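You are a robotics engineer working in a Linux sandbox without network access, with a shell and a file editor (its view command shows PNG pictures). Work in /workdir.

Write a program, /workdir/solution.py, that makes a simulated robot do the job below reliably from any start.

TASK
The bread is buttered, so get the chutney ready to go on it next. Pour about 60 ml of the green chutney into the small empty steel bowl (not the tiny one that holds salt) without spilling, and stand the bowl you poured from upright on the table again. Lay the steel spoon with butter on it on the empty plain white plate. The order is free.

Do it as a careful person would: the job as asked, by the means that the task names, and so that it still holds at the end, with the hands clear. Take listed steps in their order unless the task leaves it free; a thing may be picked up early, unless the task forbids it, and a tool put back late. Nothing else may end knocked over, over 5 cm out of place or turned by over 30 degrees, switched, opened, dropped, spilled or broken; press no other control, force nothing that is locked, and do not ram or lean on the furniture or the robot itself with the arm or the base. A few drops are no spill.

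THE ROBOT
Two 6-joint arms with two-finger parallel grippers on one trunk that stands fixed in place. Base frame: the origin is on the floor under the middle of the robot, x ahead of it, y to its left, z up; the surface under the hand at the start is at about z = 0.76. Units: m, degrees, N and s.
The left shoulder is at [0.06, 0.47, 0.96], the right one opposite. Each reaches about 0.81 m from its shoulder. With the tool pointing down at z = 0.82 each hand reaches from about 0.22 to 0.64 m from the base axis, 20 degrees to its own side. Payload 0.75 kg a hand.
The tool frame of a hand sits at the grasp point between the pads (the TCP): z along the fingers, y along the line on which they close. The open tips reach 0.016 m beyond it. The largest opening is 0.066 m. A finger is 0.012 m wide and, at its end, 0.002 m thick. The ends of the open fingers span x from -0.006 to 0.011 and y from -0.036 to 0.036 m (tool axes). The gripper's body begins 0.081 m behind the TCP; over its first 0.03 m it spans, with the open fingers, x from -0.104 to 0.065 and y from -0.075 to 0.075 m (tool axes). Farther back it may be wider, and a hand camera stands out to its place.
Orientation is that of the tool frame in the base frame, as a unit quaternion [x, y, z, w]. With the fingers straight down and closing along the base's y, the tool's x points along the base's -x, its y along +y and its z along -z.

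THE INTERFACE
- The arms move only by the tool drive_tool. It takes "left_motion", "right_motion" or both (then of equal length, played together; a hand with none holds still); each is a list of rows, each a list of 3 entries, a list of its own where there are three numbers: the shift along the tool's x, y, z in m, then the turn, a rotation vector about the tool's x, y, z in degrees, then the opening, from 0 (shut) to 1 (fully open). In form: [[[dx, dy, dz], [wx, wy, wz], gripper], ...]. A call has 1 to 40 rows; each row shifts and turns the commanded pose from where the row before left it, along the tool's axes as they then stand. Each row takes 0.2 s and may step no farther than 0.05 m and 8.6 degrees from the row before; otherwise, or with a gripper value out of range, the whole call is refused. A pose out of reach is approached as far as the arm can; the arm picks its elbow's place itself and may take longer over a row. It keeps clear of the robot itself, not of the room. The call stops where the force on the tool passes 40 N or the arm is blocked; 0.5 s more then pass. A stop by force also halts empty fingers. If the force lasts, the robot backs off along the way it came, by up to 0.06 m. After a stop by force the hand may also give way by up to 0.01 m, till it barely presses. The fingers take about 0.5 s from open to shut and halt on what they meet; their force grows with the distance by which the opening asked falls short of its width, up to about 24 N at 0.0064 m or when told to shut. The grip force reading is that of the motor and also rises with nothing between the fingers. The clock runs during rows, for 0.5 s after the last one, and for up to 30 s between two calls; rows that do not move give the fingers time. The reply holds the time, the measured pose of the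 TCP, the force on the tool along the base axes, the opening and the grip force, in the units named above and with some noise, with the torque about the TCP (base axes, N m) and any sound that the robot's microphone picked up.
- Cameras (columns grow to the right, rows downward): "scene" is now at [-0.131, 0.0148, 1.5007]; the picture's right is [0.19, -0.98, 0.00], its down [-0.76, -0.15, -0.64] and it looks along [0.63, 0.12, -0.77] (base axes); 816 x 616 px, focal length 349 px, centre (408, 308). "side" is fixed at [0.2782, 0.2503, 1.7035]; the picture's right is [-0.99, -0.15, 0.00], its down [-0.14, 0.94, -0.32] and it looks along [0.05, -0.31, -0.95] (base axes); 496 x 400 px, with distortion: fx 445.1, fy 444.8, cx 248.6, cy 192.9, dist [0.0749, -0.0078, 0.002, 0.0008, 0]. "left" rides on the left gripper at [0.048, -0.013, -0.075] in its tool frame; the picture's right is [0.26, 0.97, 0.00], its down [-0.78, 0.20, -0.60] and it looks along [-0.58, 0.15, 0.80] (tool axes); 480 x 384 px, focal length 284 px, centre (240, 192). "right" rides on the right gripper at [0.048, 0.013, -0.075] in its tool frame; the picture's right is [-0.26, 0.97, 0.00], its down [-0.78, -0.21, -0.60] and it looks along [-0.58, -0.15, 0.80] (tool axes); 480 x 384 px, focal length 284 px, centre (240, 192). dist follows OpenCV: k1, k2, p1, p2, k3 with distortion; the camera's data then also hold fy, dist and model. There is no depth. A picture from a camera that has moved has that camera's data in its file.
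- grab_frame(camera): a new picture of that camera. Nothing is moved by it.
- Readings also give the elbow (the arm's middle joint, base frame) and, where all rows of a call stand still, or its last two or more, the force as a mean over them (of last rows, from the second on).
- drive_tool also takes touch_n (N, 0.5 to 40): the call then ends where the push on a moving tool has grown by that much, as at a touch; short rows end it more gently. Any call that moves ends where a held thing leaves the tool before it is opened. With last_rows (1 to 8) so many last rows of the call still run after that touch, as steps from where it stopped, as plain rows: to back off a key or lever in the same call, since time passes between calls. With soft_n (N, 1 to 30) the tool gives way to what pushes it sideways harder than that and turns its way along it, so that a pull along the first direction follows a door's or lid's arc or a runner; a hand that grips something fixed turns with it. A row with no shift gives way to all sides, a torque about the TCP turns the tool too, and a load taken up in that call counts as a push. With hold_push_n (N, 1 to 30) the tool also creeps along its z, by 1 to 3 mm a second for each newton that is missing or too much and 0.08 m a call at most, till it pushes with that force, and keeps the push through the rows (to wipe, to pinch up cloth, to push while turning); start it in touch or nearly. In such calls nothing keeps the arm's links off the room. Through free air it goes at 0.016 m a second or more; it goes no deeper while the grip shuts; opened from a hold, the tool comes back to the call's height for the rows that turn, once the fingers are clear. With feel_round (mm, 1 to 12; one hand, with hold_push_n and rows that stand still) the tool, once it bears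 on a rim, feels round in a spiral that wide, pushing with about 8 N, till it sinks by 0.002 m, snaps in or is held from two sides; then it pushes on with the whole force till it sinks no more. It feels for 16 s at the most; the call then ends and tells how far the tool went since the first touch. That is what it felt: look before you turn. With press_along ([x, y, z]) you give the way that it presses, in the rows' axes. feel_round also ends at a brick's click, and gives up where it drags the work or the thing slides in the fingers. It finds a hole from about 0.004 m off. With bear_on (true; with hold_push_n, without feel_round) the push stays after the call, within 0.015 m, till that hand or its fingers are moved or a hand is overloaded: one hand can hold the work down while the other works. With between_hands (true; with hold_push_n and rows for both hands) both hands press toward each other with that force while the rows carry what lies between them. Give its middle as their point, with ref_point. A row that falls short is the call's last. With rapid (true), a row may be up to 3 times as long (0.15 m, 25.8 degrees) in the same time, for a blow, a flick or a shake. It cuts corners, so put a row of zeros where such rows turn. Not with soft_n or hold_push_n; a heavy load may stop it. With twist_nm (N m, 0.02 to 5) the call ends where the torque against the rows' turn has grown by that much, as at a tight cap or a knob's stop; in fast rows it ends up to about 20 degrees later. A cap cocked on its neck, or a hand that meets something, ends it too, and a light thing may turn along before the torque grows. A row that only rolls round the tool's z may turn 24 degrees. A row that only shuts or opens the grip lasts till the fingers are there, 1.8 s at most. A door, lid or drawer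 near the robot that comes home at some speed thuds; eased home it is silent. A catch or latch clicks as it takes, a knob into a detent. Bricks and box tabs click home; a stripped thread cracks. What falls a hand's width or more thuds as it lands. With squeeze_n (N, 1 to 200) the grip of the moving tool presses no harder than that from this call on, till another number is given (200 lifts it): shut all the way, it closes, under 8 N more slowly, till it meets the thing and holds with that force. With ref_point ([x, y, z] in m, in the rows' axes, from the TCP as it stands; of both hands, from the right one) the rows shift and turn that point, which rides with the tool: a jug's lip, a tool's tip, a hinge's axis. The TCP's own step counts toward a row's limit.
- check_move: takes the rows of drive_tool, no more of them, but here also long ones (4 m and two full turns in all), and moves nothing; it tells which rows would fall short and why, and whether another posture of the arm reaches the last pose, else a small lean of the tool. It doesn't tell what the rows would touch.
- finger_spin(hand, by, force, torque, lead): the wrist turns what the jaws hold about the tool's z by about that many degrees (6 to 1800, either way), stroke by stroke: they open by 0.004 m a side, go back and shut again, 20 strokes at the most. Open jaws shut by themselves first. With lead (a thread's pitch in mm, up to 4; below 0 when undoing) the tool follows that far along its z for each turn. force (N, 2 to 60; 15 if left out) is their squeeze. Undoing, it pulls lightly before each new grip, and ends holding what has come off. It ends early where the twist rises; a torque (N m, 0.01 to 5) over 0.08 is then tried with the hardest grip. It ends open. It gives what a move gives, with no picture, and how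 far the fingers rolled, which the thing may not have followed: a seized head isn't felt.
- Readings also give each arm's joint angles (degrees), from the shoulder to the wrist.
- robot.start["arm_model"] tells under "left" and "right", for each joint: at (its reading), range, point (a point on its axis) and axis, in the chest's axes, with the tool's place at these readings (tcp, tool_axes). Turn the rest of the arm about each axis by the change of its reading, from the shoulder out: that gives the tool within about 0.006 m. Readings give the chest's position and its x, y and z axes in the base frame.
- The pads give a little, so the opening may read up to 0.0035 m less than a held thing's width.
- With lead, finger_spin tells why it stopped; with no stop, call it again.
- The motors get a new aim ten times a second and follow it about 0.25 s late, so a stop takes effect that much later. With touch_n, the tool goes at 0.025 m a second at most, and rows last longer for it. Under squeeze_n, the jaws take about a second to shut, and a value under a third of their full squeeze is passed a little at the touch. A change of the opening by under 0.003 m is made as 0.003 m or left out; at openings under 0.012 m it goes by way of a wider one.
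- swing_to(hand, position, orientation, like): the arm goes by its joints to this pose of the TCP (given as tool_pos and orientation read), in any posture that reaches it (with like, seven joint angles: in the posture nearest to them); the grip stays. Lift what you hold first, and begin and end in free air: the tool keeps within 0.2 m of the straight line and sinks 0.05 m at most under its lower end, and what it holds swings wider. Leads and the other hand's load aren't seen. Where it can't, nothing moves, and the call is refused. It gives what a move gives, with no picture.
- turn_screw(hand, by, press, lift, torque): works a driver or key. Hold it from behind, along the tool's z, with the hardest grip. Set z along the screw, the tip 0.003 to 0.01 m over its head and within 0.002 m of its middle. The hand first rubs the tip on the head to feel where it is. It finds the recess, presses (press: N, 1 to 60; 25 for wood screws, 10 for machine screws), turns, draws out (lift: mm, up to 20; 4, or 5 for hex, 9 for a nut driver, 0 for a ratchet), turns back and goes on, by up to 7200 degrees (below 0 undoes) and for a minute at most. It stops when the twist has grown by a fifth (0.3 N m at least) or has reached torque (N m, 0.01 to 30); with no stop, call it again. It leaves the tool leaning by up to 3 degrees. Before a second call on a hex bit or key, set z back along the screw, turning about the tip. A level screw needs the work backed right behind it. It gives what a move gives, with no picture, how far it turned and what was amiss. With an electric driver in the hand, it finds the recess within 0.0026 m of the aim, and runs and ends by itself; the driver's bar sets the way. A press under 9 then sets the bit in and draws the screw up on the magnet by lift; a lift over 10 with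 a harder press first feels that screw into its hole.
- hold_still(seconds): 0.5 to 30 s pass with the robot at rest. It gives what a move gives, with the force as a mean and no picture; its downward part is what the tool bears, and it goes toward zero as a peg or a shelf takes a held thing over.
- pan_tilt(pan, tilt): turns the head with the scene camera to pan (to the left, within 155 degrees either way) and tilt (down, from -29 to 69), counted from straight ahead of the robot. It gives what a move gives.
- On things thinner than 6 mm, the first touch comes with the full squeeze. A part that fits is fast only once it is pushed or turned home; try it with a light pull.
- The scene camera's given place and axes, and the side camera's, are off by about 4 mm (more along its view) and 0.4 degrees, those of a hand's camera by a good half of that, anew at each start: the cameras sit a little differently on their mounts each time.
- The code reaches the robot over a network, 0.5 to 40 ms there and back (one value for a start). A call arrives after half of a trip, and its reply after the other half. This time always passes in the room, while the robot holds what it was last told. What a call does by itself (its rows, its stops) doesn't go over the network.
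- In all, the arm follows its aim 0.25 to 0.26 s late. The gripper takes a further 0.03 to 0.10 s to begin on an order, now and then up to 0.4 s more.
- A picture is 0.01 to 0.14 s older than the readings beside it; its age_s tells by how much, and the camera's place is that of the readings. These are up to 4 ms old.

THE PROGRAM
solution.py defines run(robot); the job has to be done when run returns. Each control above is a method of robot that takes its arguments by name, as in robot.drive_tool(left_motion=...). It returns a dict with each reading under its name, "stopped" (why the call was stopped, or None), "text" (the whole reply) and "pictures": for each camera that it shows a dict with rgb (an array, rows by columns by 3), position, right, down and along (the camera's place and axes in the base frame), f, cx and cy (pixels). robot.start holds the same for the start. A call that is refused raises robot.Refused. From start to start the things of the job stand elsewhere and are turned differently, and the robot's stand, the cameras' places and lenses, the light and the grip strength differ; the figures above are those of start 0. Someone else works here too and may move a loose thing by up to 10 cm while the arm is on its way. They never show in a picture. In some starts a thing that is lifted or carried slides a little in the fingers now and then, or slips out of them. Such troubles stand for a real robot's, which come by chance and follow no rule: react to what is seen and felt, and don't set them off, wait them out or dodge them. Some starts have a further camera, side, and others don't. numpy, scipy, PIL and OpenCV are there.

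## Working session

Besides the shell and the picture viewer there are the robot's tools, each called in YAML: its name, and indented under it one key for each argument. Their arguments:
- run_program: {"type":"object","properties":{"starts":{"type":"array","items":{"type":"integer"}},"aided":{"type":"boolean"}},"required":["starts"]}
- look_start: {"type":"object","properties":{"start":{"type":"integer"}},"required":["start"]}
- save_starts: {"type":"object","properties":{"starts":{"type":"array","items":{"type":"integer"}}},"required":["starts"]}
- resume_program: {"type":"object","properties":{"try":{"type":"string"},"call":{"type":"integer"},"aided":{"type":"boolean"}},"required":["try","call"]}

Start 0 reads:
time_s: 0.0
left_tool_pos: [0.3476, 0.0688, 0.9983]
left_orientation: [0.0, 1.0, 0.006, -0.004]
left_wrist_force: [0.0, 0.3, 0.5]
left_wrist_torque: [0.07, 0.03, 0.0]
left_grip_width: 0.0659
left_gripper_force: 0.1
left_joint angles: [54.4, 28.8, 0.0, 60.5, 0.0, 91.6, 54.3]
left_elbow: [0.1749, 0.3101, 1.194]
right_tool_pos: [0.2951, -0.196, 1.1121]
right_orientation: [-0.001, 1.0, -0.004, -0.003]
right_wrist_force: [-0.9, -0.8, -0.9]
right_wrist_torque: [0.07, -0.02, -0.01]
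right_grip_width: 0.0659
right_gripper_force: 0.1
right_joint angles: [49.4, 1.6, 0.0, 78.0, -0.1, 101.0, 49.3]
right_elbow: [0.1038, -0.4181, 1.258]
chest position: [0.0001, -0.0001, 0.9598]
chest axes: [[1.0, -0.0002, 0.0], [0.0002, 1.0, 0.0], [0.0, 0.0, 1.0]]
head pan, tilt: [11.0, 50.4]
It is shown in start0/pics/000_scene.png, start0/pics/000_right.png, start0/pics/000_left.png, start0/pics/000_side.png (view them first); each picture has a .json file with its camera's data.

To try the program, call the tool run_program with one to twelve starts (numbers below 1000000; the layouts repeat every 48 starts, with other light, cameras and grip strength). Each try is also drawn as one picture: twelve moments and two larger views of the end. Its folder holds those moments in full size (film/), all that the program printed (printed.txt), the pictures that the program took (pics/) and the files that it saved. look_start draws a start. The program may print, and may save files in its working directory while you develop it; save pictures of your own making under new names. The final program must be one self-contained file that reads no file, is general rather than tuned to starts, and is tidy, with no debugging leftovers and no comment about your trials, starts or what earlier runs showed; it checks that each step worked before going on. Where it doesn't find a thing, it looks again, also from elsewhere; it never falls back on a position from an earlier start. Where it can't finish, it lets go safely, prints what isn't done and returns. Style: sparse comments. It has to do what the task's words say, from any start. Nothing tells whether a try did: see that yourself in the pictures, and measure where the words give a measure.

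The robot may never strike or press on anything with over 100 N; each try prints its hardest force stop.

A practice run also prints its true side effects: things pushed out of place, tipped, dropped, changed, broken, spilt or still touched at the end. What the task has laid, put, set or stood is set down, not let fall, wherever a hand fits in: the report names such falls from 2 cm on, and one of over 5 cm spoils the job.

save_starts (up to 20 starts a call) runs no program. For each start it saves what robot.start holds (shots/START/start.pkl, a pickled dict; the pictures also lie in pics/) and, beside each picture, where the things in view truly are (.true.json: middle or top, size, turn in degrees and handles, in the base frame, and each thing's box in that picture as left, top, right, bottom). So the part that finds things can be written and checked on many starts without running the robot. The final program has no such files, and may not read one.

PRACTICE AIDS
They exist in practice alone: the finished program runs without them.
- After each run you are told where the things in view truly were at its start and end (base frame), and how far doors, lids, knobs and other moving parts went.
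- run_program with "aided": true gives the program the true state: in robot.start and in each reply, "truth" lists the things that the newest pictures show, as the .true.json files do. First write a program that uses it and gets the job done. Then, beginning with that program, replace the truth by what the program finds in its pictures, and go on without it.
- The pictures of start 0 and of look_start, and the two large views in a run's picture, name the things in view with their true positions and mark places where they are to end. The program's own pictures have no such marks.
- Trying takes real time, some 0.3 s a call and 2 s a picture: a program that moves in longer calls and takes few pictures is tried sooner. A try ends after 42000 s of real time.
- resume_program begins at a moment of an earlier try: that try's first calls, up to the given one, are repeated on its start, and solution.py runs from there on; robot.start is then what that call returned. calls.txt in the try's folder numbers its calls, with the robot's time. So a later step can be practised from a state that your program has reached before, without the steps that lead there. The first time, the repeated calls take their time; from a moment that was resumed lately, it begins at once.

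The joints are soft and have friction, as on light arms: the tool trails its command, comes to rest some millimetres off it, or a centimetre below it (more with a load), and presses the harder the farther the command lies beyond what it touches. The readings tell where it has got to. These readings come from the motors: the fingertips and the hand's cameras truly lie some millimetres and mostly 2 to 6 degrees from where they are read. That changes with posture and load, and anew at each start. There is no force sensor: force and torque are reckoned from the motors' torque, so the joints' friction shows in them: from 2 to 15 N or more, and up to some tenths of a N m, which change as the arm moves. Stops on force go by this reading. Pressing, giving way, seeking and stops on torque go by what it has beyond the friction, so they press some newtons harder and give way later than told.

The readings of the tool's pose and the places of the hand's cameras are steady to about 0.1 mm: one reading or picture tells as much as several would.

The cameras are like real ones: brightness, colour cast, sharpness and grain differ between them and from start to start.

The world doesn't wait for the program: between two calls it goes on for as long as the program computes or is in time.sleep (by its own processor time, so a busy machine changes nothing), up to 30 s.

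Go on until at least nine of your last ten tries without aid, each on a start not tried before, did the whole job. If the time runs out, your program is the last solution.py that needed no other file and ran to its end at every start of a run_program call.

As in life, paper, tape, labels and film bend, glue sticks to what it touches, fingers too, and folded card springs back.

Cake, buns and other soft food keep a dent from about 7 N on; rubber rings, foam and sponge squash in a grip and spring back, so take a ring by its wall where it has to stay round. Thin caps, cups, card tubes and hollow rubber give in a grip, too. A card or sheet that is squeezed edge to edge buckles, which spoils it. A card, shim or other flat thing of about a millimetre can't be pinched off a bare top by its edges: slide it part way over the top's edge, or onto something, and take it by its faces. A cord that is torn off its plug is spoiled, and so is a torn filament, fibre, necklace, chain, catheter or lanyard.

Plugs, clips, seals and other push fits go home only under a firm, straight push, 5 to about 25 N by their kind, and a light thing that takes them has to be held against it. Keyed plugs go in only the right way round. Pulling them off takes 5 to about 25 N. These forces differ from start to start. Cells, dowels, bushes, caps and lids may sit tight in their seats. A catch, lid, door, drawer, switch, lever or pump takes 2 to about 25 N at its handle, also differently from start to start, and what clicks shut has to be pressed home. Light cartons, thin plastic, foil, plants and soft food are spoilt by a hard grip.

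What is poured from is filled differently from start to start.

```bash
cd /workdir; ls -laR . | head -50; nproc; free -g; python3 -c "import cv2, scipy, numpy, sys; print(cv2.__version__, scipy.__version__, numpy.__version__, sys.version)"; pip list 2>/dev/null
```

```text
.:
total 16
drwxr-xr-x  4 agent agent 4096 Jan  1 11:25 .
drwxr-xr-x 22 root  root  4096 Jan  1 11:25 ..
drwxr-xr-x  2 agent agent 4096 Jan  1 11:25 pics
drwxr-xr-x  3 agent agent 4096 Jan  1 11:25 start0

./pics:
total 8
drwxr-xr-x 2 agent agent 4096 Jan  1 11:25 .
drwxr-xr-x 4 agent agent 4096 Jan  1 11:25 ..

./start0:
total 12
drwxr-xr-x 3 agent agent 4096 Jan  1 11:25 .
drwxr-xr-x 4 agent agent 4096 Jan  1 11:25 ..
drwxr-xr-x 2 agent agent 4096 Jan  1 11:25 pics

./start0/pics:
total 1588
drwxr-xr-x 2 agent agent   4096 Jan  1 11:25 .
drwxr-xr-x 3 agent agent   4096 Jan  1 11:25 ..
-rw-r--r-- 1 agent agent    198 Jan  1  1970 000_left.json
-rw-r--r-- 1 agent agent 259047 Jan  1  1970 000_left.png
-rw-r--r-- 1 agent agent    199 Jan  1  1970 000_right.json
-rw-r--r-- 1 agent agent 289124 Jan  1  1970 000_right.png
-rw-r--r-- 1 agent agent    197 Jan  1  1970 000_scene.json
-rw-r--r-- 1 agent agent 711059 Jan  1  1970 000_scene.png
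-rw-r--r-- 1 agent agent    276 Jan  1  1970 000_side.json
-rw-r--r-- 1 agent agent 335021 Jan  1  1970 000_side.png
2
               total        used        free      shared  buff/cache   available
Mem:               3           0           3           0           0           3
Swap:              0           0           0
4.12.0 1.16.1 2.3.5 3.13.15 (main, Aug  5 2026, 12:25:43) [GCC 15.3.0]
```

View /workdir/start0/pics/000_scene.png

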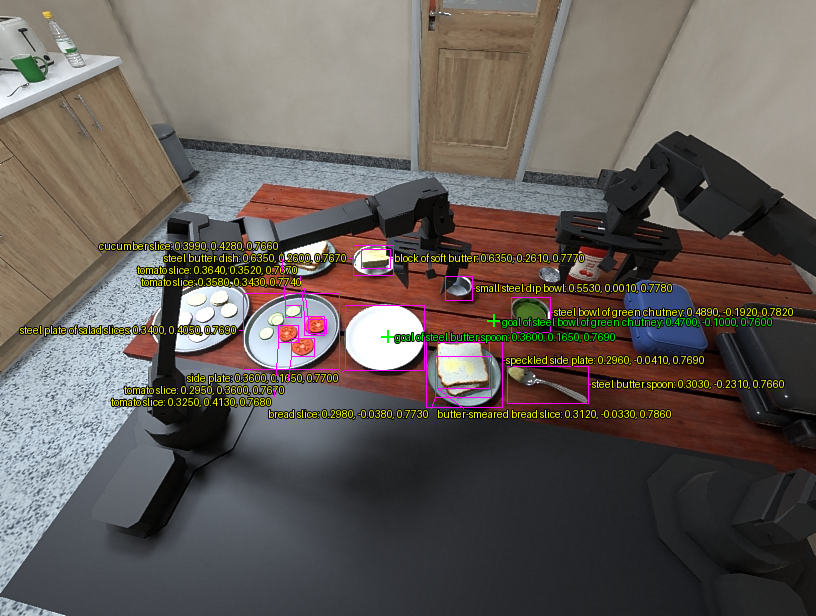

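View /workdir/start0/pics/000_right.png

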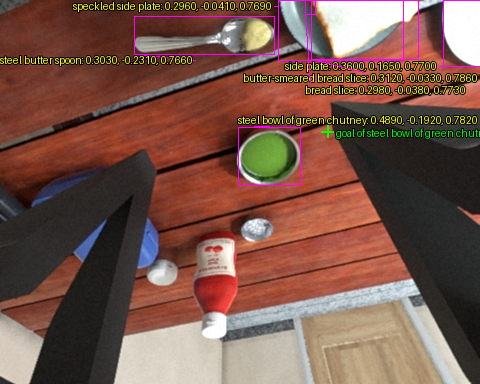

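View /workdir/start0/pics/000_left.png

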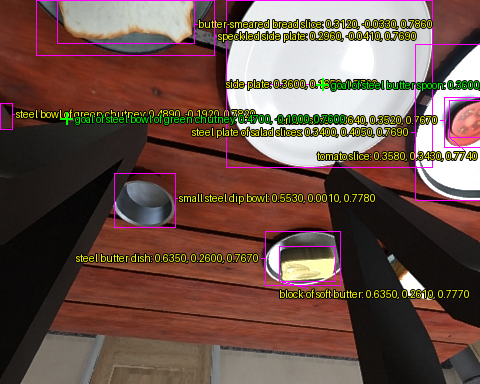

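View /workdir/start0/pics/000_side.png

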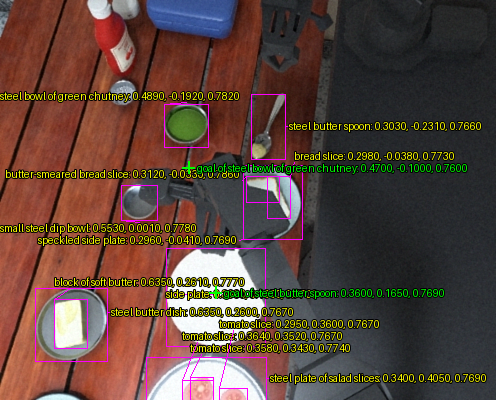

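save_starts:
  starts: [0,1,2,3,4,5,6,7,8,9,10,11,12,13,14,15,16,17,18,19]

```text
shots/0: start.pkl, pics/000_scene.true.json, pics/000_right.true.json, pics/000_left.true.json, pics/000_side.true.json
shots/1: start.pkl, pics/000_scene.true.json, pics/000_right.true.json, pics/000_left.true.json, pics/000_side.true.json
shots/2: start.pkl, pics/000_scene.true.json, pics/000_right.true.json, pics/000_left.true.json, pics/000_side.true.json
shots/3: start.pkl, pics/000_scene.true.json, pics/000_right.true.json, pics/000_left.true.json, pics/000_side.true.json
shots/4: start.pkl, pics/000_scene.true.json, pics/000_right.true.json, pics/000_left.true.json, pics/000_side.true.json
shots/5: start.pkl, pics/000_scene.true.json, pics/000_right.true.json, pics/000_left.true.json, pics/000_side.true.json
shots/6: start.pkl, pics/000_scene.true.json, pics/000_right.true.json, pics/000_left.true.json, pics/000_side.true.json
shots/7: start.pkl, pics/000_scene.true.json, pics/000_right.true.json, pics/000_left.true.json, pics/000_side.true.json
shots/8: start.pkl, pics/000_scene.true.json, pics/000_right.true.json, pics/000_left.true.json, pics/000_side.true.json
shots/9: start.pkl, pics/000_scene.true.json, pics/000_right.true.json, pics/000_left.true.json, pics/000_side.true.json
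shots/10: start.pkl, pics/000_scene.true.json, pics/000_right.true.json, pics/000_left.true.json, pics/000_side.true.json
shots/11: start.pkl, pics/000_scene.true.json, pics/000_right.true.json, pics/000_left.true.json, pics/000_side.true.json
shots/12: start.pkl, pics/000_scene.true.json, pics/000_right.true.json, pics/000_left.true.json, pics/000_side.true.json
shots/13: start.pkl, pics/000_scene.true.json, pics/000_right.true.json, pics/000_left.true.json, pics/000_side.true.json
shots/14: start.pkl, pics/000_scene.true.json, pics/000_right.true.json, pics/000_left.true.json, pics/000_side.true.json
shots/15: start.pkl, pics/000_scene.true.json, pics/000_right.true.json, pics/000_left.true.json, pics/000_side.true.json
shots/16: start.pkl, pics/000_scene.true.json, pics/000_right.true.json, pics/000_left.true.json, pics/000_side.true.json
shots/17: start.pkl, pics/000_scene.true.json, pics/000_right.true.json, pics/000_left.true.json, pics/000_side.true.json
shots/18: start.pkl, pics/000_scene.true.json, pics/000_right.true.json, pics/000_left.true.json, pics/000_side.true.json
shots/19: start.pkl, pics/000_scene.true.json, pics/000_right.true.json, pics/000_left.true.json, pics/000_side.true.json
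```

```bash
cd /workdir; cat start0/pics/*.json; ls -R shots | head -40
```

```text
{"position": [0.3003, 0.0549, 1.0732], "right": [-0.2551, 0.9668, 0.0131], "down": [0.7801, 0.1977, 0.5937], "along": [0.5713, 0.1616, -0.8047], "f": 284.1, "cx": 240.0, "cy": 192.0, "age_s": 0.029}{"position": [0.2478, -0.183, 1.1886], "right": [0.2544, 0.967, -0.0112], "down": [0.7785, -0.1979, 0.5957], "along": [0.5738, -0.1603, -0.8032], "f": 284.1, "cx": 240.0, "cy": 192.0, "age_s": 0.042}{"position": [-0.131, 0.0148, 1.5007], "right": [0.1907, -0.9816, 0.0], "down": [-0.7565, -0.147, -0.6373], "along": [0.6256, 0.1216, -0.7706], "f": 349.1, "cx": 408.0, "cy": 308.0, "age_s": 0.034}{"position": [0.2782, 0.2503, 1.7035], "right": [-0.9887, -0.1501, 0.0], "down": [-0.1424, 0.9374, -0.3177], "along": [0.0477, -0.3141, -0.9482], "f": 445.1, "cx": 248.6, "cy": 192.9, "fy": 444.8, "dist": [0.0749, -0.0078, 0.002, 0.0008, 0], "model": "radial", "age_s": 0.089}shots:
0
1
10
11
12
13
14
15
16
17
18
19
2
3
4
5
6
7
8
9

shots/0:
pics
start.pkl

shots/0/pics:
000_left.json
000_left.png
000_left.true.json
000_right.json
000_right.png
000_right.true.json
000_scene.json
000_scene.png
000_scene.true.json
000_side.json
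000_side.png
000_side.true.json
```

```bash
cd /workdir; cat shots/0/pics/000_scene.true.json; echo; python3 -c "
import pickle
d=pickle.load(open('shots/0/start.pkl','rb'))
for k,v in d.items():
    if k=='pictures':
        for c,p in v.items():
            print(c,{a:(b.shape if hasattr(b,'shape') and b.ndim==3 else b) for a,b in p.items()})
    else: print(k,':',v)
"
```

```text
{"time_s": 0.0, "things": [{"name": "steel bowl of green chutney", "centre": [0.489, -0.192, 0.782], "size": [0.1, 0.098, 0.044], "yaw": -155.0, "tilt": 0, "foot_top_z": [0.76, 0.804], "box": [511, 297, 550, 332]}, {"name": "small steel dip bowl", "centre": [0.553, 0.001, 0.778], "size": [0.078, 0.077, 0.036], "yaw": -32.0, "tilt": 0, "foot_top_z": [0.76, 0.796], "box": [445, 276, 472, 300]}, {"name": "plank table", "top": [0.47, -0.1, 0.76], "size": [1.76, 0.5], "yaw": -90.0}, {"name": "steel butter spoon", "centre": [0.303, -0.231, 0.766], "size": [0.184, 0.042, 0.022], "yaw": 77.0, "tilt": 5, "foot_top_z": [0.747, 0.786], "box": [507, 366, 588, 403]}, {"name": "side plate", "centre": [0.36, 0.165, 0.77], "size": [0.2, 0.197, 0.02], "yaw": -90.0, "tilt": 0, "foot_top_z": [0.76, 0.78], "box": [345, 305, 424, 370]}, {"name": "butter-smeared bread slice", "centre": [0.312, -0.033, 0.786], "corners": [[0.373, -0.07, 0.787], [0.351, 0.027, 0.787], [0.25, 0.003, 0.786], [0.277, -0.096, 0.783]], "top_z": 0.792, "box": [437, 342, 489, 388]}, {"name": "bread slice", "centre": [0.298, -0.038, 0.773], "corners": [[0.366, -0.056, 0.769], [0.322, 0.028, 0.775], [0.233, -0.017, 0.775], [0.28, -0.102, 0.776]], "top_z": 0.779, "box": [435, 356, 491, 397]}, {"name": "speckled side plate", "centre": [0.296, -0.041, 0.769], "size": [0.176, 0.176, 0.018], "yaw": -90.0, "tilt": 0, "foot_top_z": [0.76, 0.778],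 "box": [426, 340, 502, 407]}, {"name": "tomato slice", "centre": [0.358, 0.343, 0.774], "size": [0.044, 0.045, 0.006], "yaw": -15.0, "tilt": 0, "foot_top_z": [0.771, 0.777], "box": [308, 319, 326, 333]}, {"name": "tomato slice", "centre": [0.364, 0.352, 0.767], "size": [0.057, 0.056, 0.007], "yaw": -7.0, "tilt": 0, "foot_top_z": [0.764, 0.771], "box": [304, 316, 324, 335]}, {"name": "tomato slice", "centre": [0.295, 0.36, 0.767], "size": [0.052, 0.055, 0.006], "yaw": 33.0, "tilt": 0, "foot_top_z": [0.764, 0.77], "box": [291, 338, 314, 356]}, {"name": "block of soft butter", "centre": [0.635, 0.261, 0.777], "corners": [[0.67, 0.23, 0.77], [0.644, 0.305, 0.767], [0.6, 0.29, 0.77], [0.625, 0.215, 0.777]], "top_z": 0.791, "box": [361, 249, 390, 268]}, {"name": "steel plate of salad slices", "centre": [0.34, 0.405, 0.769], "size": [0.242, 0.238, 0.018], "yaw": -90.0, "tilt": 0, "foot_top_z": [0.76, 0.778], "box": [243, 293, 339, 369]}, {"name": "tomato slice", "centre": [0.325, 0.413, 0.768], "size": [0.049, 0.05, 0.008], "yaw": 171.0, "tilt": 0, "foot_top_z": [0.764, 0.772], "box": [278, 325, 298, 342]}, {"name": "steel butter dish", "centre": [0.635, 0.26, 0.767], "size": [0.136, 0.134, 0.014], "yaw": -90.0, "tilt": 0, "foot_top_z": [0.76, 0.774], "box": [353, 245, 393, 275]}, {"name": "cucumber slice", "centre": [0.399, 0.428, 0.766], "size": [0.041, 0.04, 0.004], "yaw": 156.0, "tilt": 0, "foot_top_z": [0.764, 0.768], "box": [285, 305, 301, 317]}]}
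stopped : None
text : time_s: 0.0
left_tool_pos: [0.3476, 0.0688, 0.9983]
left_orientation: [0.0, 1.0, 0.006, -0.004]
left_wrist_force: [0.0, 0.3, 0.5]
left_wrist_torque: [0.07, 0.03, 0.0]
left_grip_width: 0.0659
left_gripper_force: 0.1
left_joint angles: [54.4, 28.8, 0.0, 60.5, 0.0, 91.6, 54.3]
left_elbow: [0.1749, 0.3101, 1.194]
right_tool_pos: [0.2951, -0.196, 1.1121]
right_orientation: [-0.001, 1.0, -0.004, -0.003]
right_wrist_force: [-0.9, -0.8, -0.9]
right_wrist_torque: [0.07, -0.02, -0.01]
right_grip_width: 0.0659
right_gripper_force: 0.1
right_joint angles: [49.4, 1.6, 0.0, 78.0, -0.1, 101.0, 49.3]
right_elbow: [0.1038, -0.4181, 1.258]
chest position: [0.0001, -0.0001, 0.9598]
chest axes: [[1.0, -0.0002, 0.0], [0.0002, 1.0, 0.0], [0.0, 0.0, 1.0]]
head pan, tilt: [11.0, 50.4]
time_s : 0.0
left_tool_pos : [0.3476, 0.0688, 0.9983]
left_orientation : [0.0, 1.0, 0.006, -0.004]
left_wrist_force : [0.0, 0.3, 0.5]
left_wrist_torque : [0.07, 0.03, 0.0]
left_grip_width : 0.0659
left_gripper_force : 0.1
left_joint angles : [54.4, 28.8, 0.0, 60.5, 0.0, 91.6, 54.3]
left_elbow : [0.1749, 0.3101, 1.194]
right_tool_pos : [0.2951, -0.196, 1.1121]
right_orientation : [-0.001, 1.0, -0.004, -0.003]
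right_wrist_force : [-0.9, -0.8, -0.9]
right_wrist_torque : [0.07, -0.02, -0.01]
right_grip_width : 0.0659
right_gripper_force : 0.1
right_joint angles : [49.4, 1.6, 0.0, 78.0, -0.1, 101.0, 49.3]
right_elbow : [0.1038, -0.4181, 1.258]
chest position : [0.0001, -0.0001, 0.9598]
chest axes : [[1.0, -0.0002, 0.0], [0.0002, 1.0, 0.0], [0.0, 0.0, 1.0]]
head pan, tilt : [11.0, 50.4]
scene {'position': array([-0.131 ,  0.0148,  1.5007]), 'right': array([ 0.1907, -0.9816,  0.    ]), 'down': array([-0.7565, -0.147 , -0.6373]), 'along': array([ 0.6256,  0.1216, -0.7706]), 'f': 349.1, 'cx': 408.0, 'cy': 308.0, 'age_s': 0.034, 'rgb': (616, 816, 3)}
right {'position': array([ 0.2478, -0.183 ,  1.1886]), 'right': array([ 0.2544,  0.967 , -0.0112]), 'down': array([ 0.7785, -0.1979,  0.5957]), 'along': array([ 0.5738, -0.1603, -0.8032]), 'f': 284.1, 'cx': 240.0, 'cy': 192.0, 'age_s': 0.042, 'rgb': (384, 480, 3)}
left {'position': array([0.3003, 0.0549, 1.0732]), 'right': array([-0.2551,  0.9668,  0.0131]), 'down': array([0.7801, 0.1977, 0.5937]), 'along': array([ 0.5713,  0.1616, -0.8047]), 'f': 284.1, 'cx': 240.0, 'cy': 192.0, 'age_s': 0.029, 'rgb': (384, 480, 3)}
side {'position': array([0.2782, 0.2503, 1.7035]), 'right': array([-0.9887, -0.1501,  0.    ]), 'down': array([-0.1424,  0.9374, -0.3177]), 'along': array([ 0.0477, -0.3141, -0.9482]), 'f': 445.1, 'cx': 248.6, 'cy': 192.9, 'fy': 444.8, 'dist': array([ 0.0749, -0.0078,  0.002 ,  0.0008,  0.    ]), 'model': 'radial', 'age_s': 0.089, 'rgb': (400, 496, 3)}
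arm_model : {'left': {'at': [54.38, 28.81, 0.0, 60.47, 0.0, 91.61, 54.3], 'range': [[-175.0, 175.0], [-104.0, 70.0], [0.0, 0.0], [2.0, 178.0], [-175.0, 175.0], [-105.0, 126.0], [-175.0, 175.0]], 'point': [[0.06, 0.47, -0.048], [0.06, 0.47, 0.0], [0.06, 0.47, 0.0], [0.1746, 0.3101, 0.2342], [0.2911, 0.1475, 0.2367], [0.3493, 0.0662, 0.2379], [0.3484, 0.0675, 0.1332]], 'axis': [[0.0, 0.0, -1.0], [0.8129, 0.5824, 0.0], [0.0, 0.0, 0.0], [0.8129, 0.5824, 0.0], [-0.5824, 0.8128, -0.0126], [0.8129, 0.5824, 0.0], [0.009, -0.0125, 0.9999]], 'slides': [False, False, False, False, False, False, False], 'tcp': [0.3476, 0.0687, 0.0382], 'tool_axes': [[-1.0, 0.0006, 0.0082], [0.0007, 0.9999, 0.0125], [-0.0082, 0.0125, -0.9999]]}, 'right': {'at': [49.42, 1.65, 0.0, 78.02, -0.09, 100.98, 49.27], 'range': [[-175.0, 175.0], [-104.0, 70.0], [0.0, 0.0], [2.0, 178.0], [-175.0, 175.0], [-105.0, 126.0], [-175.0, 175.0]], 'point': [[0.06, -0.47, -0.0481], [0.06, -0.47, 0.0], [0.06, -0.47, 0.0], [0.1043, -0.4182, 0.2982], [0.2323, -0.2688, 0.334], [0.2963, -0.1941, 0.352], [0.2957, -0.1951, 0.2472]], 'axis': [[0.0, 0.0, 1.0], [-0.7595, 0.6505, 0.0], [0.0, 0.0, 0.0], [-0.7595, 0.6505, 0.0], [0.6399, 0.7472, 0.1794], [-0.7594, 0.6507, -0.0015], [-0.0062, -0.0095, -0.9999]], 'slides': [False, False, False, False, False, False, False], 'tcp': [0.2951, -0.196, 0.1522], 'tool_axes': [[-1.0, -0.0016, 0.0054], [-0.0017, 1.0, -0.0095], [-0.0054, -0.0095, -0.9999]]}}
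```

save_starts:
  starts: [20,21,22,23,24,25,26,27,28,29,30,31,32,33,34,35]

```text
shots/20: start.pkl, pics/000_scene.true.json, pics/000_right.true.json, pics/000_left.true.json, pics/000_side.true.json
shots/21: start.pkl, pics/000_scene.true.json, pics/000_right.true.json, pics/000_left.true.json, pics/000_side.true.json
shots/22: start.pkl, pics/000_scene.true.json, pics/000_right.true.json, pics/000_left.true.json, pics/000_side.true.json
shots/23: start.pkl, pics/000_scene.true.json, pics/000_right.true.json, pics/000_left.true.json, pics/000_side.true.json
shots/24: start.pkl, pics/000_scene.true.json, pics/000_right.true.json, pics/000_left.true.json, pics/000_side.true.json
shots/25: start.pkl, pics/000_scene.true.json, pics/000_right.true.json, pics/000_left.true.json, pics/000_side.true.json
shots/26: start.pkl, pics/000_scene.true.json, pics/000_right.true.json, pics/000_left.true.json, pics/000_side.true.json
shots/27: start.pkl, pics/000_scene.true.json, pics/000_right.true.json, pics/000_left.true.json, pics/000_side.true.json
shots/28: start.pkl, pics/000_scene.true.json, pics/000_right.true.json, pics/000_left.true.json, pics/000_side.true.json
shots/29: start.pkl, pics/000_scene.true.json, pics/000_right.true.json, pics/000_left.true.json, pics/000_side.true.json
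shots/30: start.pkl, pics/000_scene.true.json, pics/000_right.true.json, pics/000_left.true.json, pics/000_side.true.json
shots/31: start.pkl, pics/000_scene.true.json, pics/000_right.true.json, pics/000_left.true.json, pics/000_side.true.json
shots/32: start.pkl, pics/000_scene.true.json, pics/000_right.true.json, pics/000_left.true.json, pics/000_side.true.json
shots/33: start.pkl, pics/000_scene.true.json, pics/000_right.true.json, pics/000_left.true.json, pics/000_side.true.json
shots/34: start.pkl, pics/000_scene.true.json, pics/000_right.true.json, pics/000_left.true.json, pics/000_side.true.json
shots/35: start.pkl, pics/000_scene.true.json, pics/000_right.true.json, pics/000_left.true.json, pics/000_side.true.json
```

```bash
cd /workdir; mkdir -p tools out; cat > tools/tab.py <<'E'
import json,glob,pickle,sys
for s in range(36):
    d=pickle.load(open(f'shots/{s}/start.pkl','rb'))
    T={}
    for f in glob.glob(f'shots/{s}/pics/*.true.json'):
        for t in json.load(open(f))['things']: T[t['name']]=t
    def g(n):
        t=T.get(n)
        if not t: return '   none   '
        return f"{t['centre']} {t['size']} {t['yaw']}"
    print(s, list(d['pictures']), 'head',d['head pan, tilt'], 'tab',T.get('plank table'))
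    for n in ['steel bowl of green chutney','small steel dip bowl','steel butter spoon','side plate']: print('    ',n,g(n))
E
python3 tools/tab.py; python3 - <<'E'
import json,glob,collections
c=collections.Counter()
for f in glob.glob('/workdir/shots/*/pics/*.true.json'):
    for t in json.load(open(f))['things']: c[t['name']]+=1
print(c)
E
```

```text
0 ['scene', 'right', 'left', 'side'] head [11.0, 50.4] tab {'name': 'plank table', 'top': [0.47, -0.1, 0.76], 'size': [1.76, 0.5], 'yaw': -90.0}
     steel bowl of green chutney [0.489, -0.192, 0.782] [0.1, 0.098, 0.044] -155.0
     small steel dip bowl [0.553, 0.001, 0.778] [0.078, 0.077, 0.036] -32.0
     steel butter spoon [0.303, -0.231, 0.766] [0.184, 0.042, 0.022] 77.0
     side plate [0.36, 0.165, 0.77] [0.2, 0.197, 0.02] -90.0
1 ['scene', 'right', 'left', 'side'] head [-11.0, 58.3] tab {'name': 'plank table', 'top': [0.47, -0.05, 0.76], 'size': [1.76, 0.5], 'yaw': -90.0}
     steel bowl of green chutney [0.464, -0.169, 0.782] [0.1, 0.098, 0.044] -2.0
     small steel dip bowl [0.605, 0.033, 0.778] [0.078, 0.077, 0.036] 0.0
     steel butter spoon [0.303, -0.181, 0.766] [0.184, 0.042, 0.022] 77.0
     side plate [0.36, 0.215, 0.77] [0.2, 0.197, 0.02] -90.0
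2 ['scene', 'right', 'left', 'side'] head [-1.8, 58.1] tab {'name': 'plank table', 'top': [0.47, -0.05, 0.76], 'size': [1.76, 0.5], 'yaw': -90.0}
     steel bowl of green chutney [0.451, -0.166, 0.782] [0.1, 0.098, 0.044] -60.0
     small steel dip bowl [0.593, -0.001, 0.778] [0.078, 0.077, 0.036] 11.0
     steel butter spoon [0.303, -0.181, 0.766] [0.184, 0.042, 0.022] 77.0
     side plate [0.36, 0.215, 0.77] [0.2, 0.197, 0.02] -90.0
3 ['scene', 'right', 'left', 'side'] head [-10.3, 62.2] tab {'name': 'plank table', 'top': [0.47, -0.05, 0.76], 'size': [1.76, 0.5], 'yaw': -90.0}
     steel bowl of green chutney [0.494, -0.26, 0.782] [0.1, 0.098, 0.044] -176.0
     small steel dip bowl [0.489, -0.023, 0.778] [0.078, 0.077, 0.036] 98.0
     steel butter spoon [0.303, -0.181, 0.766] [0.184, 0.042, 0.022] 77.0
     side plate [0.36, 0.215, 0.77] [0.2, 0.197, 0.02] -90.0
4 ['scene', 'right', 'left', 'side'] head [12.3, 55.7] tab {'name': 'plank table', 'top': [0.47, 0.0, 0.76], 'size': [1.76, 0.5], 'yaw': -90.0}
     steel bowl of green chutney [0.42, -0.144, 0.782] [0.1, 0.098, 0.044] -98.0
     small steel dip bowl [0.543, 0.013, 0.778] [0.078, 0.077, 0.036] -104.0
     steel butter spoon [0.303, -0.131, 0.766] [0.184, 0.042, 0.022] 77.0
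     side plate [0.36, 0.265, 0.77] [0.2, 0.197, 0.02] -90.0
5 ['scene', 'right', 'left', 'side'] head [-0.9, 51.1] tab {'name': 'plank table', 'top': [0.47, -0.05, 0.76], 'size': [1.76, 0.5], 'yaw': -90.0}
     steel bowl of green chutney [0.518, -0.265, 0.782] [0.1, 0.098, 0.044] 177.0
     small steel dip bowl [0.591, -0.002, 0.778] [0.078, 0.077, 0.036] 111.0
     steel butter spoon [0.303, -0.181, 0.766] [0.184, 0.042, 0.022] 77.0
     side plate [0.36, 0.215, 0.77] [0.2, 0.197, 0.02] -90.0
6 ['scene', 'right', 'left', 'side'] head [-7.0, 61.3] tab {'name': 'plank table', 'top': [0.47, -0.1, 0.76], 'size': [1.76, 0.5], 'yaw': -90.0}
     steel bowl of green chutney [0.451, -0.208, 0.782] [0.1, 0.098, 0.044] 168.0
     small steel dip bowl [0.498, -0.074, 0.778] [0.078, 0.077, 0.036] 105.0
     steel butter spoon [0.303, -0.231, 0.766] [0.184, 0.042, 0.022] 77.0
     side plate [0.36, 0.165, 0.77] [0.2, 0.197, 0.02] -90.0
7 ['scene', 'right', 'left', 'side'] head [-2.7, 47.9] tab {'name': 'plank table', 'top': [0.47, -0.1, 0.76], 'size': [1.76, 0.5], 'yaw': -90.0}
     steel bowl of green chutney [0.472, -0.294, 0.782] [0.1, 0.098, 0.044] -70.0
     small steel dip bowl [0.565, -0.132, 0.778] [0.078, 0.077, 0.036] 75.0
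     steel butter spoon [0.303, -0.231, 0.766] [0.184, 0.042, 0.022] 77.0
     side plate [0.36, 0.165, 0.77] [0.2, 0.197, 0.02] -90.0
8 ['scene', 'right', 'left', 'side'] head [-5.7, 46.5] tab {'name': 'plank table', 'top': [0.47, -0.05, 0.76], 'size': [1.76, 0.5], 'yaw': -90.0}
     steel bowl of green chutney [0.502, -0.261, 0.782] [0.1, 0.098, 0.044] 179.0
     small steel dip bowl [0.503, 0.011, 0.778] [0.078, 0.077, 0.036] -145.0
     steel butter spoon [0.303, -0.181, 0.766] [0.184, 0.042, 0.022] 77.0
     side plate [0.346, 0.214, 0.77] [0.2, 0.197, 0.02] -1.0
9 ['scene', 'right', 'left', 'side'] head [-15.3, 55.0] tab {'name': 'plank table', 'top': [0.47, -0.1, 0.76], 'size': [1.76, 0.5], 'yaw': -90.0}
     steel bowl of green chutney [0.492, -0.27, 0.782] [0.1, 0.098, 0.044] -50.0
     small steel dip bowl [0.496, -0.039, 0.778] [0.078, 0.077, 0.036] 169.0
     steel butter spoon [0.303, -0.231, 0.766] [0.184, 0.042, 0.022] 77.0
     side plate [0.37, 0.161, 0.77] [0.2, 0.197, 0.02] 0.0
10 ['scene', 'right', 'left', 'side'] head [-7.0, 60.1] tab {'name': 'plank table', 'top': [0.47, -0.1, 0.76], 'size': [1.76, 0.5], 'yaw': -90.0}
     steel bowl of green chutney [0.494, -0.314, 0.782] [0.1, 0.098, 0.044] 72.0
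     small steel dip bowl [0.536, -0.058, 0.778] [0.078, 0.077, 0.036] -33.0
     steel butter spoon [0.303, -0.231, 0.766] [0.184, 0.042, 0.022] 77.0
     side plate [0.36, 0.165, 0.77] [0.2, 0.197, 0.02] -90.0
11 ['scene', 'right', 'left', 'side'] head [5.3, 46.3] tab {'name': 'plank table', 'top': [0.47, -0.05, 0.76], 'size': [1.76, 0.5], 'yaw': -90.0}
     steel bowl of green chutney [0.46, -0.278, 0.782] [0.1, 0.098, 0.044] 144.0
     small steel dip bowl [0.555, 0.035, 0.778] [0.078, 0.077, 0.036] 1.0
     steel butter spoon [0.303, -0.181, 0.766] [0.184, 0.042, 0.022] 77.0
     side plate [0.299, 0.218, 0.77] [0.2, 0.197, 0.02] 177.0
12 ['scene', 'right', 'left', 'side'] head [9.7, 52.4] tab {'name': 'plank table', 'top': [0.52, -0.05, 0.76], 'size': [1.76, 0.5], 'yaw': -90.0}
     steel bowl of green chutney [0.505, -0.182, 0.782] [0.1, 0.098, 0.044] 56.0
     small steel dip bowl [0.599, 0.01, 0.778] [0.078, 0.077, 0.036] -6.0
     steel butter spoon [0.353, -0.181, 0.766] [0.184, 0.042, 0.022] 77.0
     side plate [0.41, 0.215, 0.77] [0.2, 0.197, 0.02] -90.0
13 ['scene', 'right', 'left', 'side'] head [-7.2, 47.3] tab {'name': 'plank table', 'top': [0.47, -0.1, 0.76], 'size': [1.76, 0.5], 'yaw': -90.0}
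     steel bowl of green chutney [0.47, -0.264, 0.782] [0.1, 0.098, 0.044] -104.0
     small steel dip bowl [0.523, -0.023, 0.778] [0.078, 0.077, 0.036] -172.0
     steel butter spoon [0.303, -0.231, 0.766] [0.184, 0.042, 0.022] 77.0
     side plate [0.36, 0.165, 0.77] [0.2, 0.197, 0.02] -90.0
14 ['scene', 'right', 'left', 'side'] head [-8.4, 50.2] tab {'name': 'plank table', 'top': [0.52, -0.05, 0.76], 'size': [1.76, 0.5], 'yaw': -90.0}
     steel bowl of green chutney [0.495, -0.28, 0.782] [0.1, 0.098, 0.044] 64.0
     small steel dip bowl [0.615, 0.105, 0.778] [0.078, 0.077, 0.036] -63.0
     steel butter spoon [0.353, -0.181, 0.766] [0.184, 0.042, 0.022] 77.0
     side plate [0.381, 0.217, 0.77] [0.2, 0.197, 0.02] -92.0
15 ['scene', 'right', 'left', 'side'] head [0.0, 50.9] tab {'name': 'plank table', 'top': [0.47, -0.05, 0.76], 'size': [1.76, 0.5], 'yaw': -90.0}
     steel bowl of green chutney [0.536, -0.146, 0.782] [0.1, 0.098, 0.044] 99.0
     small steel dip bowl [0.535, -0.003, 0.778] [0.078, 0.077, 0.036] 98.0
     steel butter spoon [0.303, -0.181, 0.766] [0.184, 0.042, 0.022] 77.0
     side plate [0.36, 0.215, 0.77] [0.2, 0.197, 0.02] -90.0
16 ['scene', 'right', 'left', 'side'] head [10.0, 53.6] tab {'name': 'plank table', 'top': [0.52, -0.1, 0.76], 'size': [1.76, 0.5], 'yaw': -90.0}
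     steel bowl of green chutney [0.549, -0.244, 0.782] [0.1, 0.098, 0.044] 87.0
     small steel dip bowl [0.582, 0.004, 0.778] [0.078, 0.077, 0.036] 141.0
     steel butter spoon [0.353, -0.231, 0.766] [0.184, 0.042, 0.022] 77.0
     side plate [0.41, 0.165, 0.77] [0.2, 0.197, 0.02] -90.0
17 ['scene', 'right', 'left', 'side'] head [-9.6, 65.1] tab {'name': 'plank table', 'top': [0.47, -0.05, 0.76], 'size': [1.76, 0.5], 'yaw': -90.0}
     steel bowl of green chutney [0.424, -0.241, 0.782] [0.1, 0.098, 0.044] -177.0
     small steel dip bowl [0.457, 0.018, 0.778] [0.078, 0.077, 0.036] -161.0
     steel butter spoon [0.303, -0.181, 0.766] [0.184, 0.042, 0.022] 77.0
     side plate [0.36, 0.215, 0.77] [0.2, 0.197, 0.02] -90.0
18 ['scene', 'right', 'left', 'side'] head [1.3, 59.6] tab {'name': 'plank table', 'top': [0.47, 0.0, 0.76], 'size': [1.76, 0.5], 'yaw': -90.0}
     steel bowl of green chutney [0.463, -0.152, 0.782] [0.1, 0.098, 0.044] -172.0
     small steel dip bowl [0.542, 0.125, 0.778] [0.078, 0.077, 0.036] -82.0
     steel butter spoon [0.303, -0.131, 0.766] [0.184, 0.042, 0.022] 77.0
     side plate [0.36, 0.265, 0.77] [0.2, 0.197, 0.02] -90.0
19 ['scene', 'right', 'left', 'side'] head [1.2, 53.1] tab {'name': 'plank table', 'top': [0.47, -0.1, 0.76], 'size': [1.76, 0.5], 'yaw': -90.0}
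     steel bowl of green chutney [0.528, -0.222, 0.782] [0.1, 0.098, 0.044] 146.0
     small steel dip bowl [0.539, 0.032, 0.778] [0.078, 0.077, 0.036] -121.0
     steel butter spoon [0.303, -0.231, 0.766] [0.184, 0.042, 0.022] 77.0
     side plate [0.311, 0.166, 0.77] [0.2, 0.197, 0.02] -4.0
20 ['scene', 'right', 'left', 'side'] head [-4.9, 46.2] tab {'name': 'plank table', 'top': [0.47, -0.05, 0.76], 'size': [1.76, 0.5], 'yaw': -90.0}
     steel bowl of green chutney [0.445, -0.274, 0.782] [0.1, 0.098, 0.044] 121.0
     small steel dip bowl [0.567, 0.074, 0.778] [0.078, 0.077, 0.036] -118.0
     steel butter spoon [0.303, -0.181, 0.766] [0.184, 0.042, 0.022] 77.0
     side plate [0.36, 0.215, 0.77] [0.2, 0.197, 0.02] -90.0
21 ['scene', 'right', 'left', 'side'] head [-5.2, 45.5] tab {'name': 'plank table', 'top': [0.47, -0.05, 0.76], 'size': [1.76, 0.5], 'yaw': -90.0}
     steel bowl of green chutney [0.497, -0.149, 0.782] [0.1, 0.098, 0.044] -13.0
     small steel dip bowl [0.526, 0.054, 0.778] [0.078, 0.077, 0.036] 70.0
     steel butter spoon [0.303, -0.181, 0.766] [0.184, 0.042, 0.022] 77.0
     side plate [0.36, 0.215, 0.77] [0.2, 0.197, 0.02] -90.0
22 ['scene', 'right', 'left', 'side'] head [3.6, 55.3] tab {'name': 'plank table', 'top': [0.52, 0.0, 0.76], 'size': [1.76, 0.5], 'yaw': -90.0}
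     steel bowl of green chutney [0.535, -0.226, 0.782] [0.1, 0.098, 0.044] -125.0
     small steel dip bowl [0.504, 0.036, 0.778] [0.078, 0.077, 0.036] 118.0
     steel butter spoon [0.353, -0.131, 0.766] [0.184, 0.042, 0.022] 77.0
     side plate [0.402, 0.267, 0.77] [0.2, 0.197, 0.02] -90.0
23 ['scene', 'right', 'left', 'side'] head [-4.4, 57.3] tab {'name': 'plank table', 'top': [0.47, -0.05, 0.76], 'size': [1.76, 0.5], 'yaw': -90.0}
     steel bowl of green chutney [0.484, -0.147, 0.782] [0.1, 0.098, 0.044] -104.0
     small steel dip bowl [0.555, 0.096, 0.778] [0.078, 0.077, 0.036] -72.0
     steel butter spoon [0.303, -0.181, 0.766] [0.184, 0.042, 0.022] 77.0
     side plate [0.36, 0.215, 0.77] [0.2, 0.197, 0.02] -90.0
24 ['scene', 'right', 'left', 'side'] head [11.7, 42.6] tab {'name': 'plank table', 'top': [0.47, -0.05, 0.76], 'size': [1.76, 0.5], 'yaw': -90.0}
     steel bowl of green chutney [0.496, -0.204, 0.782] [0.1, 0.098, 0.044] -61.0
     small steel dip bowl [0.591, 0.005, 0.778] [0.078, 0.077, 0.036] 18.0
     steel butter spoon [0.303, -0.181, 0.766] [0.184, 0.042, 0.022] 77.0
     side plate [0.36, 0.215, 0.77] [0.2, 0.197, 0.02] -90.0
25 ['scene', 'right', 'left', 'side'] head [10.3, 52.7] tab {'name': 'plank table', 'top': [0.47, 0.0, 0.76], 'size': [1.76, 0.5], 'yaw': -90.0}
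     steel bowl of green chutney [0.531, -0.194, 0.782] [0.1, 0.098, 0.044] -10.0
     small steel dip bowl [0.542, 0.158, 0.778] [0.078, 0.077, 0.036] -14.0
     steel butter spoon [0.303, -0.131, 0.766] [0.184, 0.042, 0.022] 77.0
     side plate [0.36, 0.265, 0.77] [0.2, 0.197, 0.02] -90.0
26 ['scene', 'right', 'left', 'side'] head [5.4, 48.7] tab {'name': 'plank table', 'top': [0.47, -0.05, 0.76], 'size': [1.76, 0.5], 'yaw': -90.0}
     steel bowl of green chutney [0.461, -0.076, 0.782] [0.1, 0.098, 0.044] 86.0
     small steel dip bowl [0.559, 0.059, 0.778] [0.078, 0.077, 0.036] -116.0
     steel butter spoon [0.303, -0.181, 0.766] [0.184, 0.042, 0.022] 77.0
     side plate [0.36, 0.215, 0.77] [0.2, 0.197, 0.02] -90.0
27 ['scene', 'right', 'left', 'side'] head [6.5, 43.5] tab {'name': 'plank table', 'top': [0.47, -0.05, 0.76], 'size': [1.76, 0.5], 'yaw': -90.0}
     steel bowl of green chutney [0.536, -0.241, 0.782] [0.1, 0.098, 0.044] -109.0
     small steel dip bowl [0.544, 0.046, 0.778] [0.078, 0.077, 0.036] 103.0
     steel butter spoon [0.303, -0.181, 0.766] [0.184, 0.042, 0.022] 77.0
     side plate [0.36, 0.215, 0.77] [0.2, 0.197, 0.02] -90.0
28 ['scene', 'right', 'left', 'side'] head [2.7, 61.4] tab {'name': 'plank table', 'top': [0.52, -0.05, 0.76], 'size': [1.76, 0.5], 'yaw': -90.0}
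     steel bowl of green chutney [0.557, -0.272, 0.782] [0.1, 0.098, 0.044] -66.0
     small steel dip bowl [0.592, 0.035, 0.778] [0.078, 0.077, 0.036] -101.0
     steel butter spoon [0.353, -0.181, 0.766] [0.184, 0.042, 0.022] 77.0
     side plate [0.41, 0.215, 0.77] [0.2, 0.197, 0.02] -90.0
29 ['scene', 'right', 'left', 'side'] head [8.8, 55.0] tab {'name': 'plank table', 'top': [0.52, 0.0, 0.76], 'size': [1.76, 0.5], 'yaw': -90.0}
     steel bowl of green chutney [0.534, -0.177, 0.782] [0.1, 0.098, 0.044] -27.0
     small steel dip bowl [0.583, 0.014, 0.778] [0.078, 0.077, 0.036] -154.0
     steel butter spoon [0.353, -0.131, 0.766] [0.184, 0.042, 0.022] 77.0
     side plate [0.41, 0.265, 0.77] [0.2, 0.197, 0.02] -90.0
30 ['scene', 'right', 'left', 'side'] head [8.8, 47.6] tab {'name': 'plank table', 'top': [0.52, 0.0, 0.76], 'size': [1.76, 0.5], 'yaw': -90.0}
     steel bowl of green chutney [0.553, -0.122, 0.782] [0.1, 0.098, 0.044] 159.0
     small steel dip bowl [0.6, 0.085, 0.778] [0.078, 0.077, 0.036] -95.0
     steel butter spoon [0.353, -0.131, 0.766] [0.184, 0.042, 0.022] 77.0
     side plate [0.41, 0.265, 0.77] [0.2, 0.197, 0.02] -90.0
31 ['scene', 'right', 'left', 'side'] head [0.4, 56.6] tab {'name': 'plank table', 'top': [0.47, 0.0, 0.76], 'size': [1.76, 0.5], 'yaw': -90.0}
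     steel bowl of green chutney [0.422, -0.209, 0.782] [0.1, 0.098, 0.044] 112.0
     small steel dip bowl [0.538, 0.061, 0.778] [0.078, 0.077, 0.036] 6.0
     steel butter spoon [0.303, -0.131, 0.766] [0.184, 0.042, 0.022] 77.0
     side plate [0.36, 0.265, 0.77] [0.2, 0.197, 0.02] -90.0
32 ['scene', 'right', 'left', 'side'] head [1.3, 50.0] tab {'name': 'plank table', 'top': [0.47, -0.05, 0.76], 'size': [1.76, 0.5], 'yaw': -90.0}
     steel bowl of green chutney [0.462, -0.275, 0.782] [0.1, 0.098, 0.044] 104.0
     small steel dip bowl [0.538, 0.127, 0.778] [0.078, 0.077, 0.036] -89.0
     steel butter spoon [0.303, -0.181, 0.766] [0.184, 0.042, 0.022] 77.0
     side plate [0.328, 0.214, 0.77] [0.2, 0.197, 0.02] 93.0
33 ['scene', 'right', 'left', 'side'] head [7.0, 50.1] tab {'name': 'plank table', 'top': [0.52, -0.05, 0.76], 'size': [1.76, 0.5], 'yaw': -90.0}
     steel bowl of green chutney [0.569, -0.266, 0.782] [0.1, 0.098, 0.044] -169.0
     small steel dip bowl [0.598, -0.068, 0.778] [0.078, 0.077, 0.036] 115.0
     steel butter spoon [0.353, -0.181, 0.766] [0.184, 0.042, 0.022] 77.0
     side plate [0.41, 0.215, 0.77] [0.2, 0.197, 0.02] -90.0
34 ['scene', 'right', 'left', 'side'] head [-9.3, 46.2] tab {'name': 'plank table', 'top': [0.47, -0.05, 0.76], 'size': [1.76, 0.5], 'yaw': -90.0}
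     steel bowl of green chutney [0.496, -0.14, 0.782] [0.1, 0.098, 0.044] -143.0
     small steel dip bowl [0.517, 0.095, 0.778] [0.078, 0.077, 0.036] -177.0
     steel butter spoon [0.303, -0.181, 0.766] [0.184, 0.042, 0.022] 77.0
     side plate [0.331, 0.215, 0.77] [0.2, 0.197, 0.02] -88.0
35 ['scene', 'right', 'left', 'side'] head [0.4, 55.0] tab {'name': 'plank table', 'top': [0.47, -0.05, 0.76], 'size': [1.76, 0.5], 'yaw': -90.0}
     steel bowl of green chutney [0.425, -0.244, 0.782] [0.1, 0.098, 0.044] -108.0
     small steel dip bowl [0.461, -0.109, 0.778] [0.078, 0.077, 0.036] -46.0
     steel butter spoon [0.303, -0.181, 0.766] [0.184, 0.042, 0.022] 77.0
     side plate [0.36, 0.215, 0.77] [0.2, 0.197, 0.02] -90.0
Counter({'tomato slice': 432, 'steel bowl of green chutney': 144, 'small steel dip bowl': 144, 'plank table': 144, 'steel butter spoon': 144, 'side plate': 144, 'butter-smeared bread slice': 144, 'bread slice': 144, 'speckled side plate': 144, 'tomato ketchup bottle flip lid': 112, 'tomato ketchup bottle': 84, 'tiny steel salt bowl': 80, 'lunch box lid': 76, 'steel plate of salad slices': 60, 'lunch box': 44, 'block of soft butter': 36, 'steel butter dish': 24, 'cucumber slice': 12, 'dial': 4})
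```

```bash
cd /workdir; cat > tools/mont.py <<'E'
import cv2,numpy as np,sys
def mont(ims,cols,out,labels=None):
    h=max(i.shape[0] for i in ims);w=max(i.shape[1] for i in ims)
    rows=(len(ims)+cols-1)//cols
    M=np.zeros((rows*h,cols*w,3),np.uint8)
    for k,i in enumerate(ims):
        i=i.copy()
        if labels: cv2.putText(i,str(labels[k]),(5,20),0,0.6,(0,255,255),2)
        M[k//cols*h:k//cols*h+i.shape[0],k%cols*w:k%cols*w+i.shape[1]]=i
    cv2.imwrite(out,M)
if __name__=='__main__':
    mont([cv2.imread(f) for f in sys.argv[3:]],int(sys.argv[2]),sys.argv[1],[f.split('/')[-1][:-4] for f in sys.argv[3:]])
E
python3 - <<'E'
import sys; sys.path.insert(0,'/workdir/tools')
from mont import *
for k in range(3):
    S=range(k*12,k*12+12)
    mont([cv2.imread(f'/workdir/shots/{s}/pics/000_scene.png')[130:480,100:780] for s in S],3,f'/workdir/out/m{k}.png',list(S))
E
```

```text
(no output)
```

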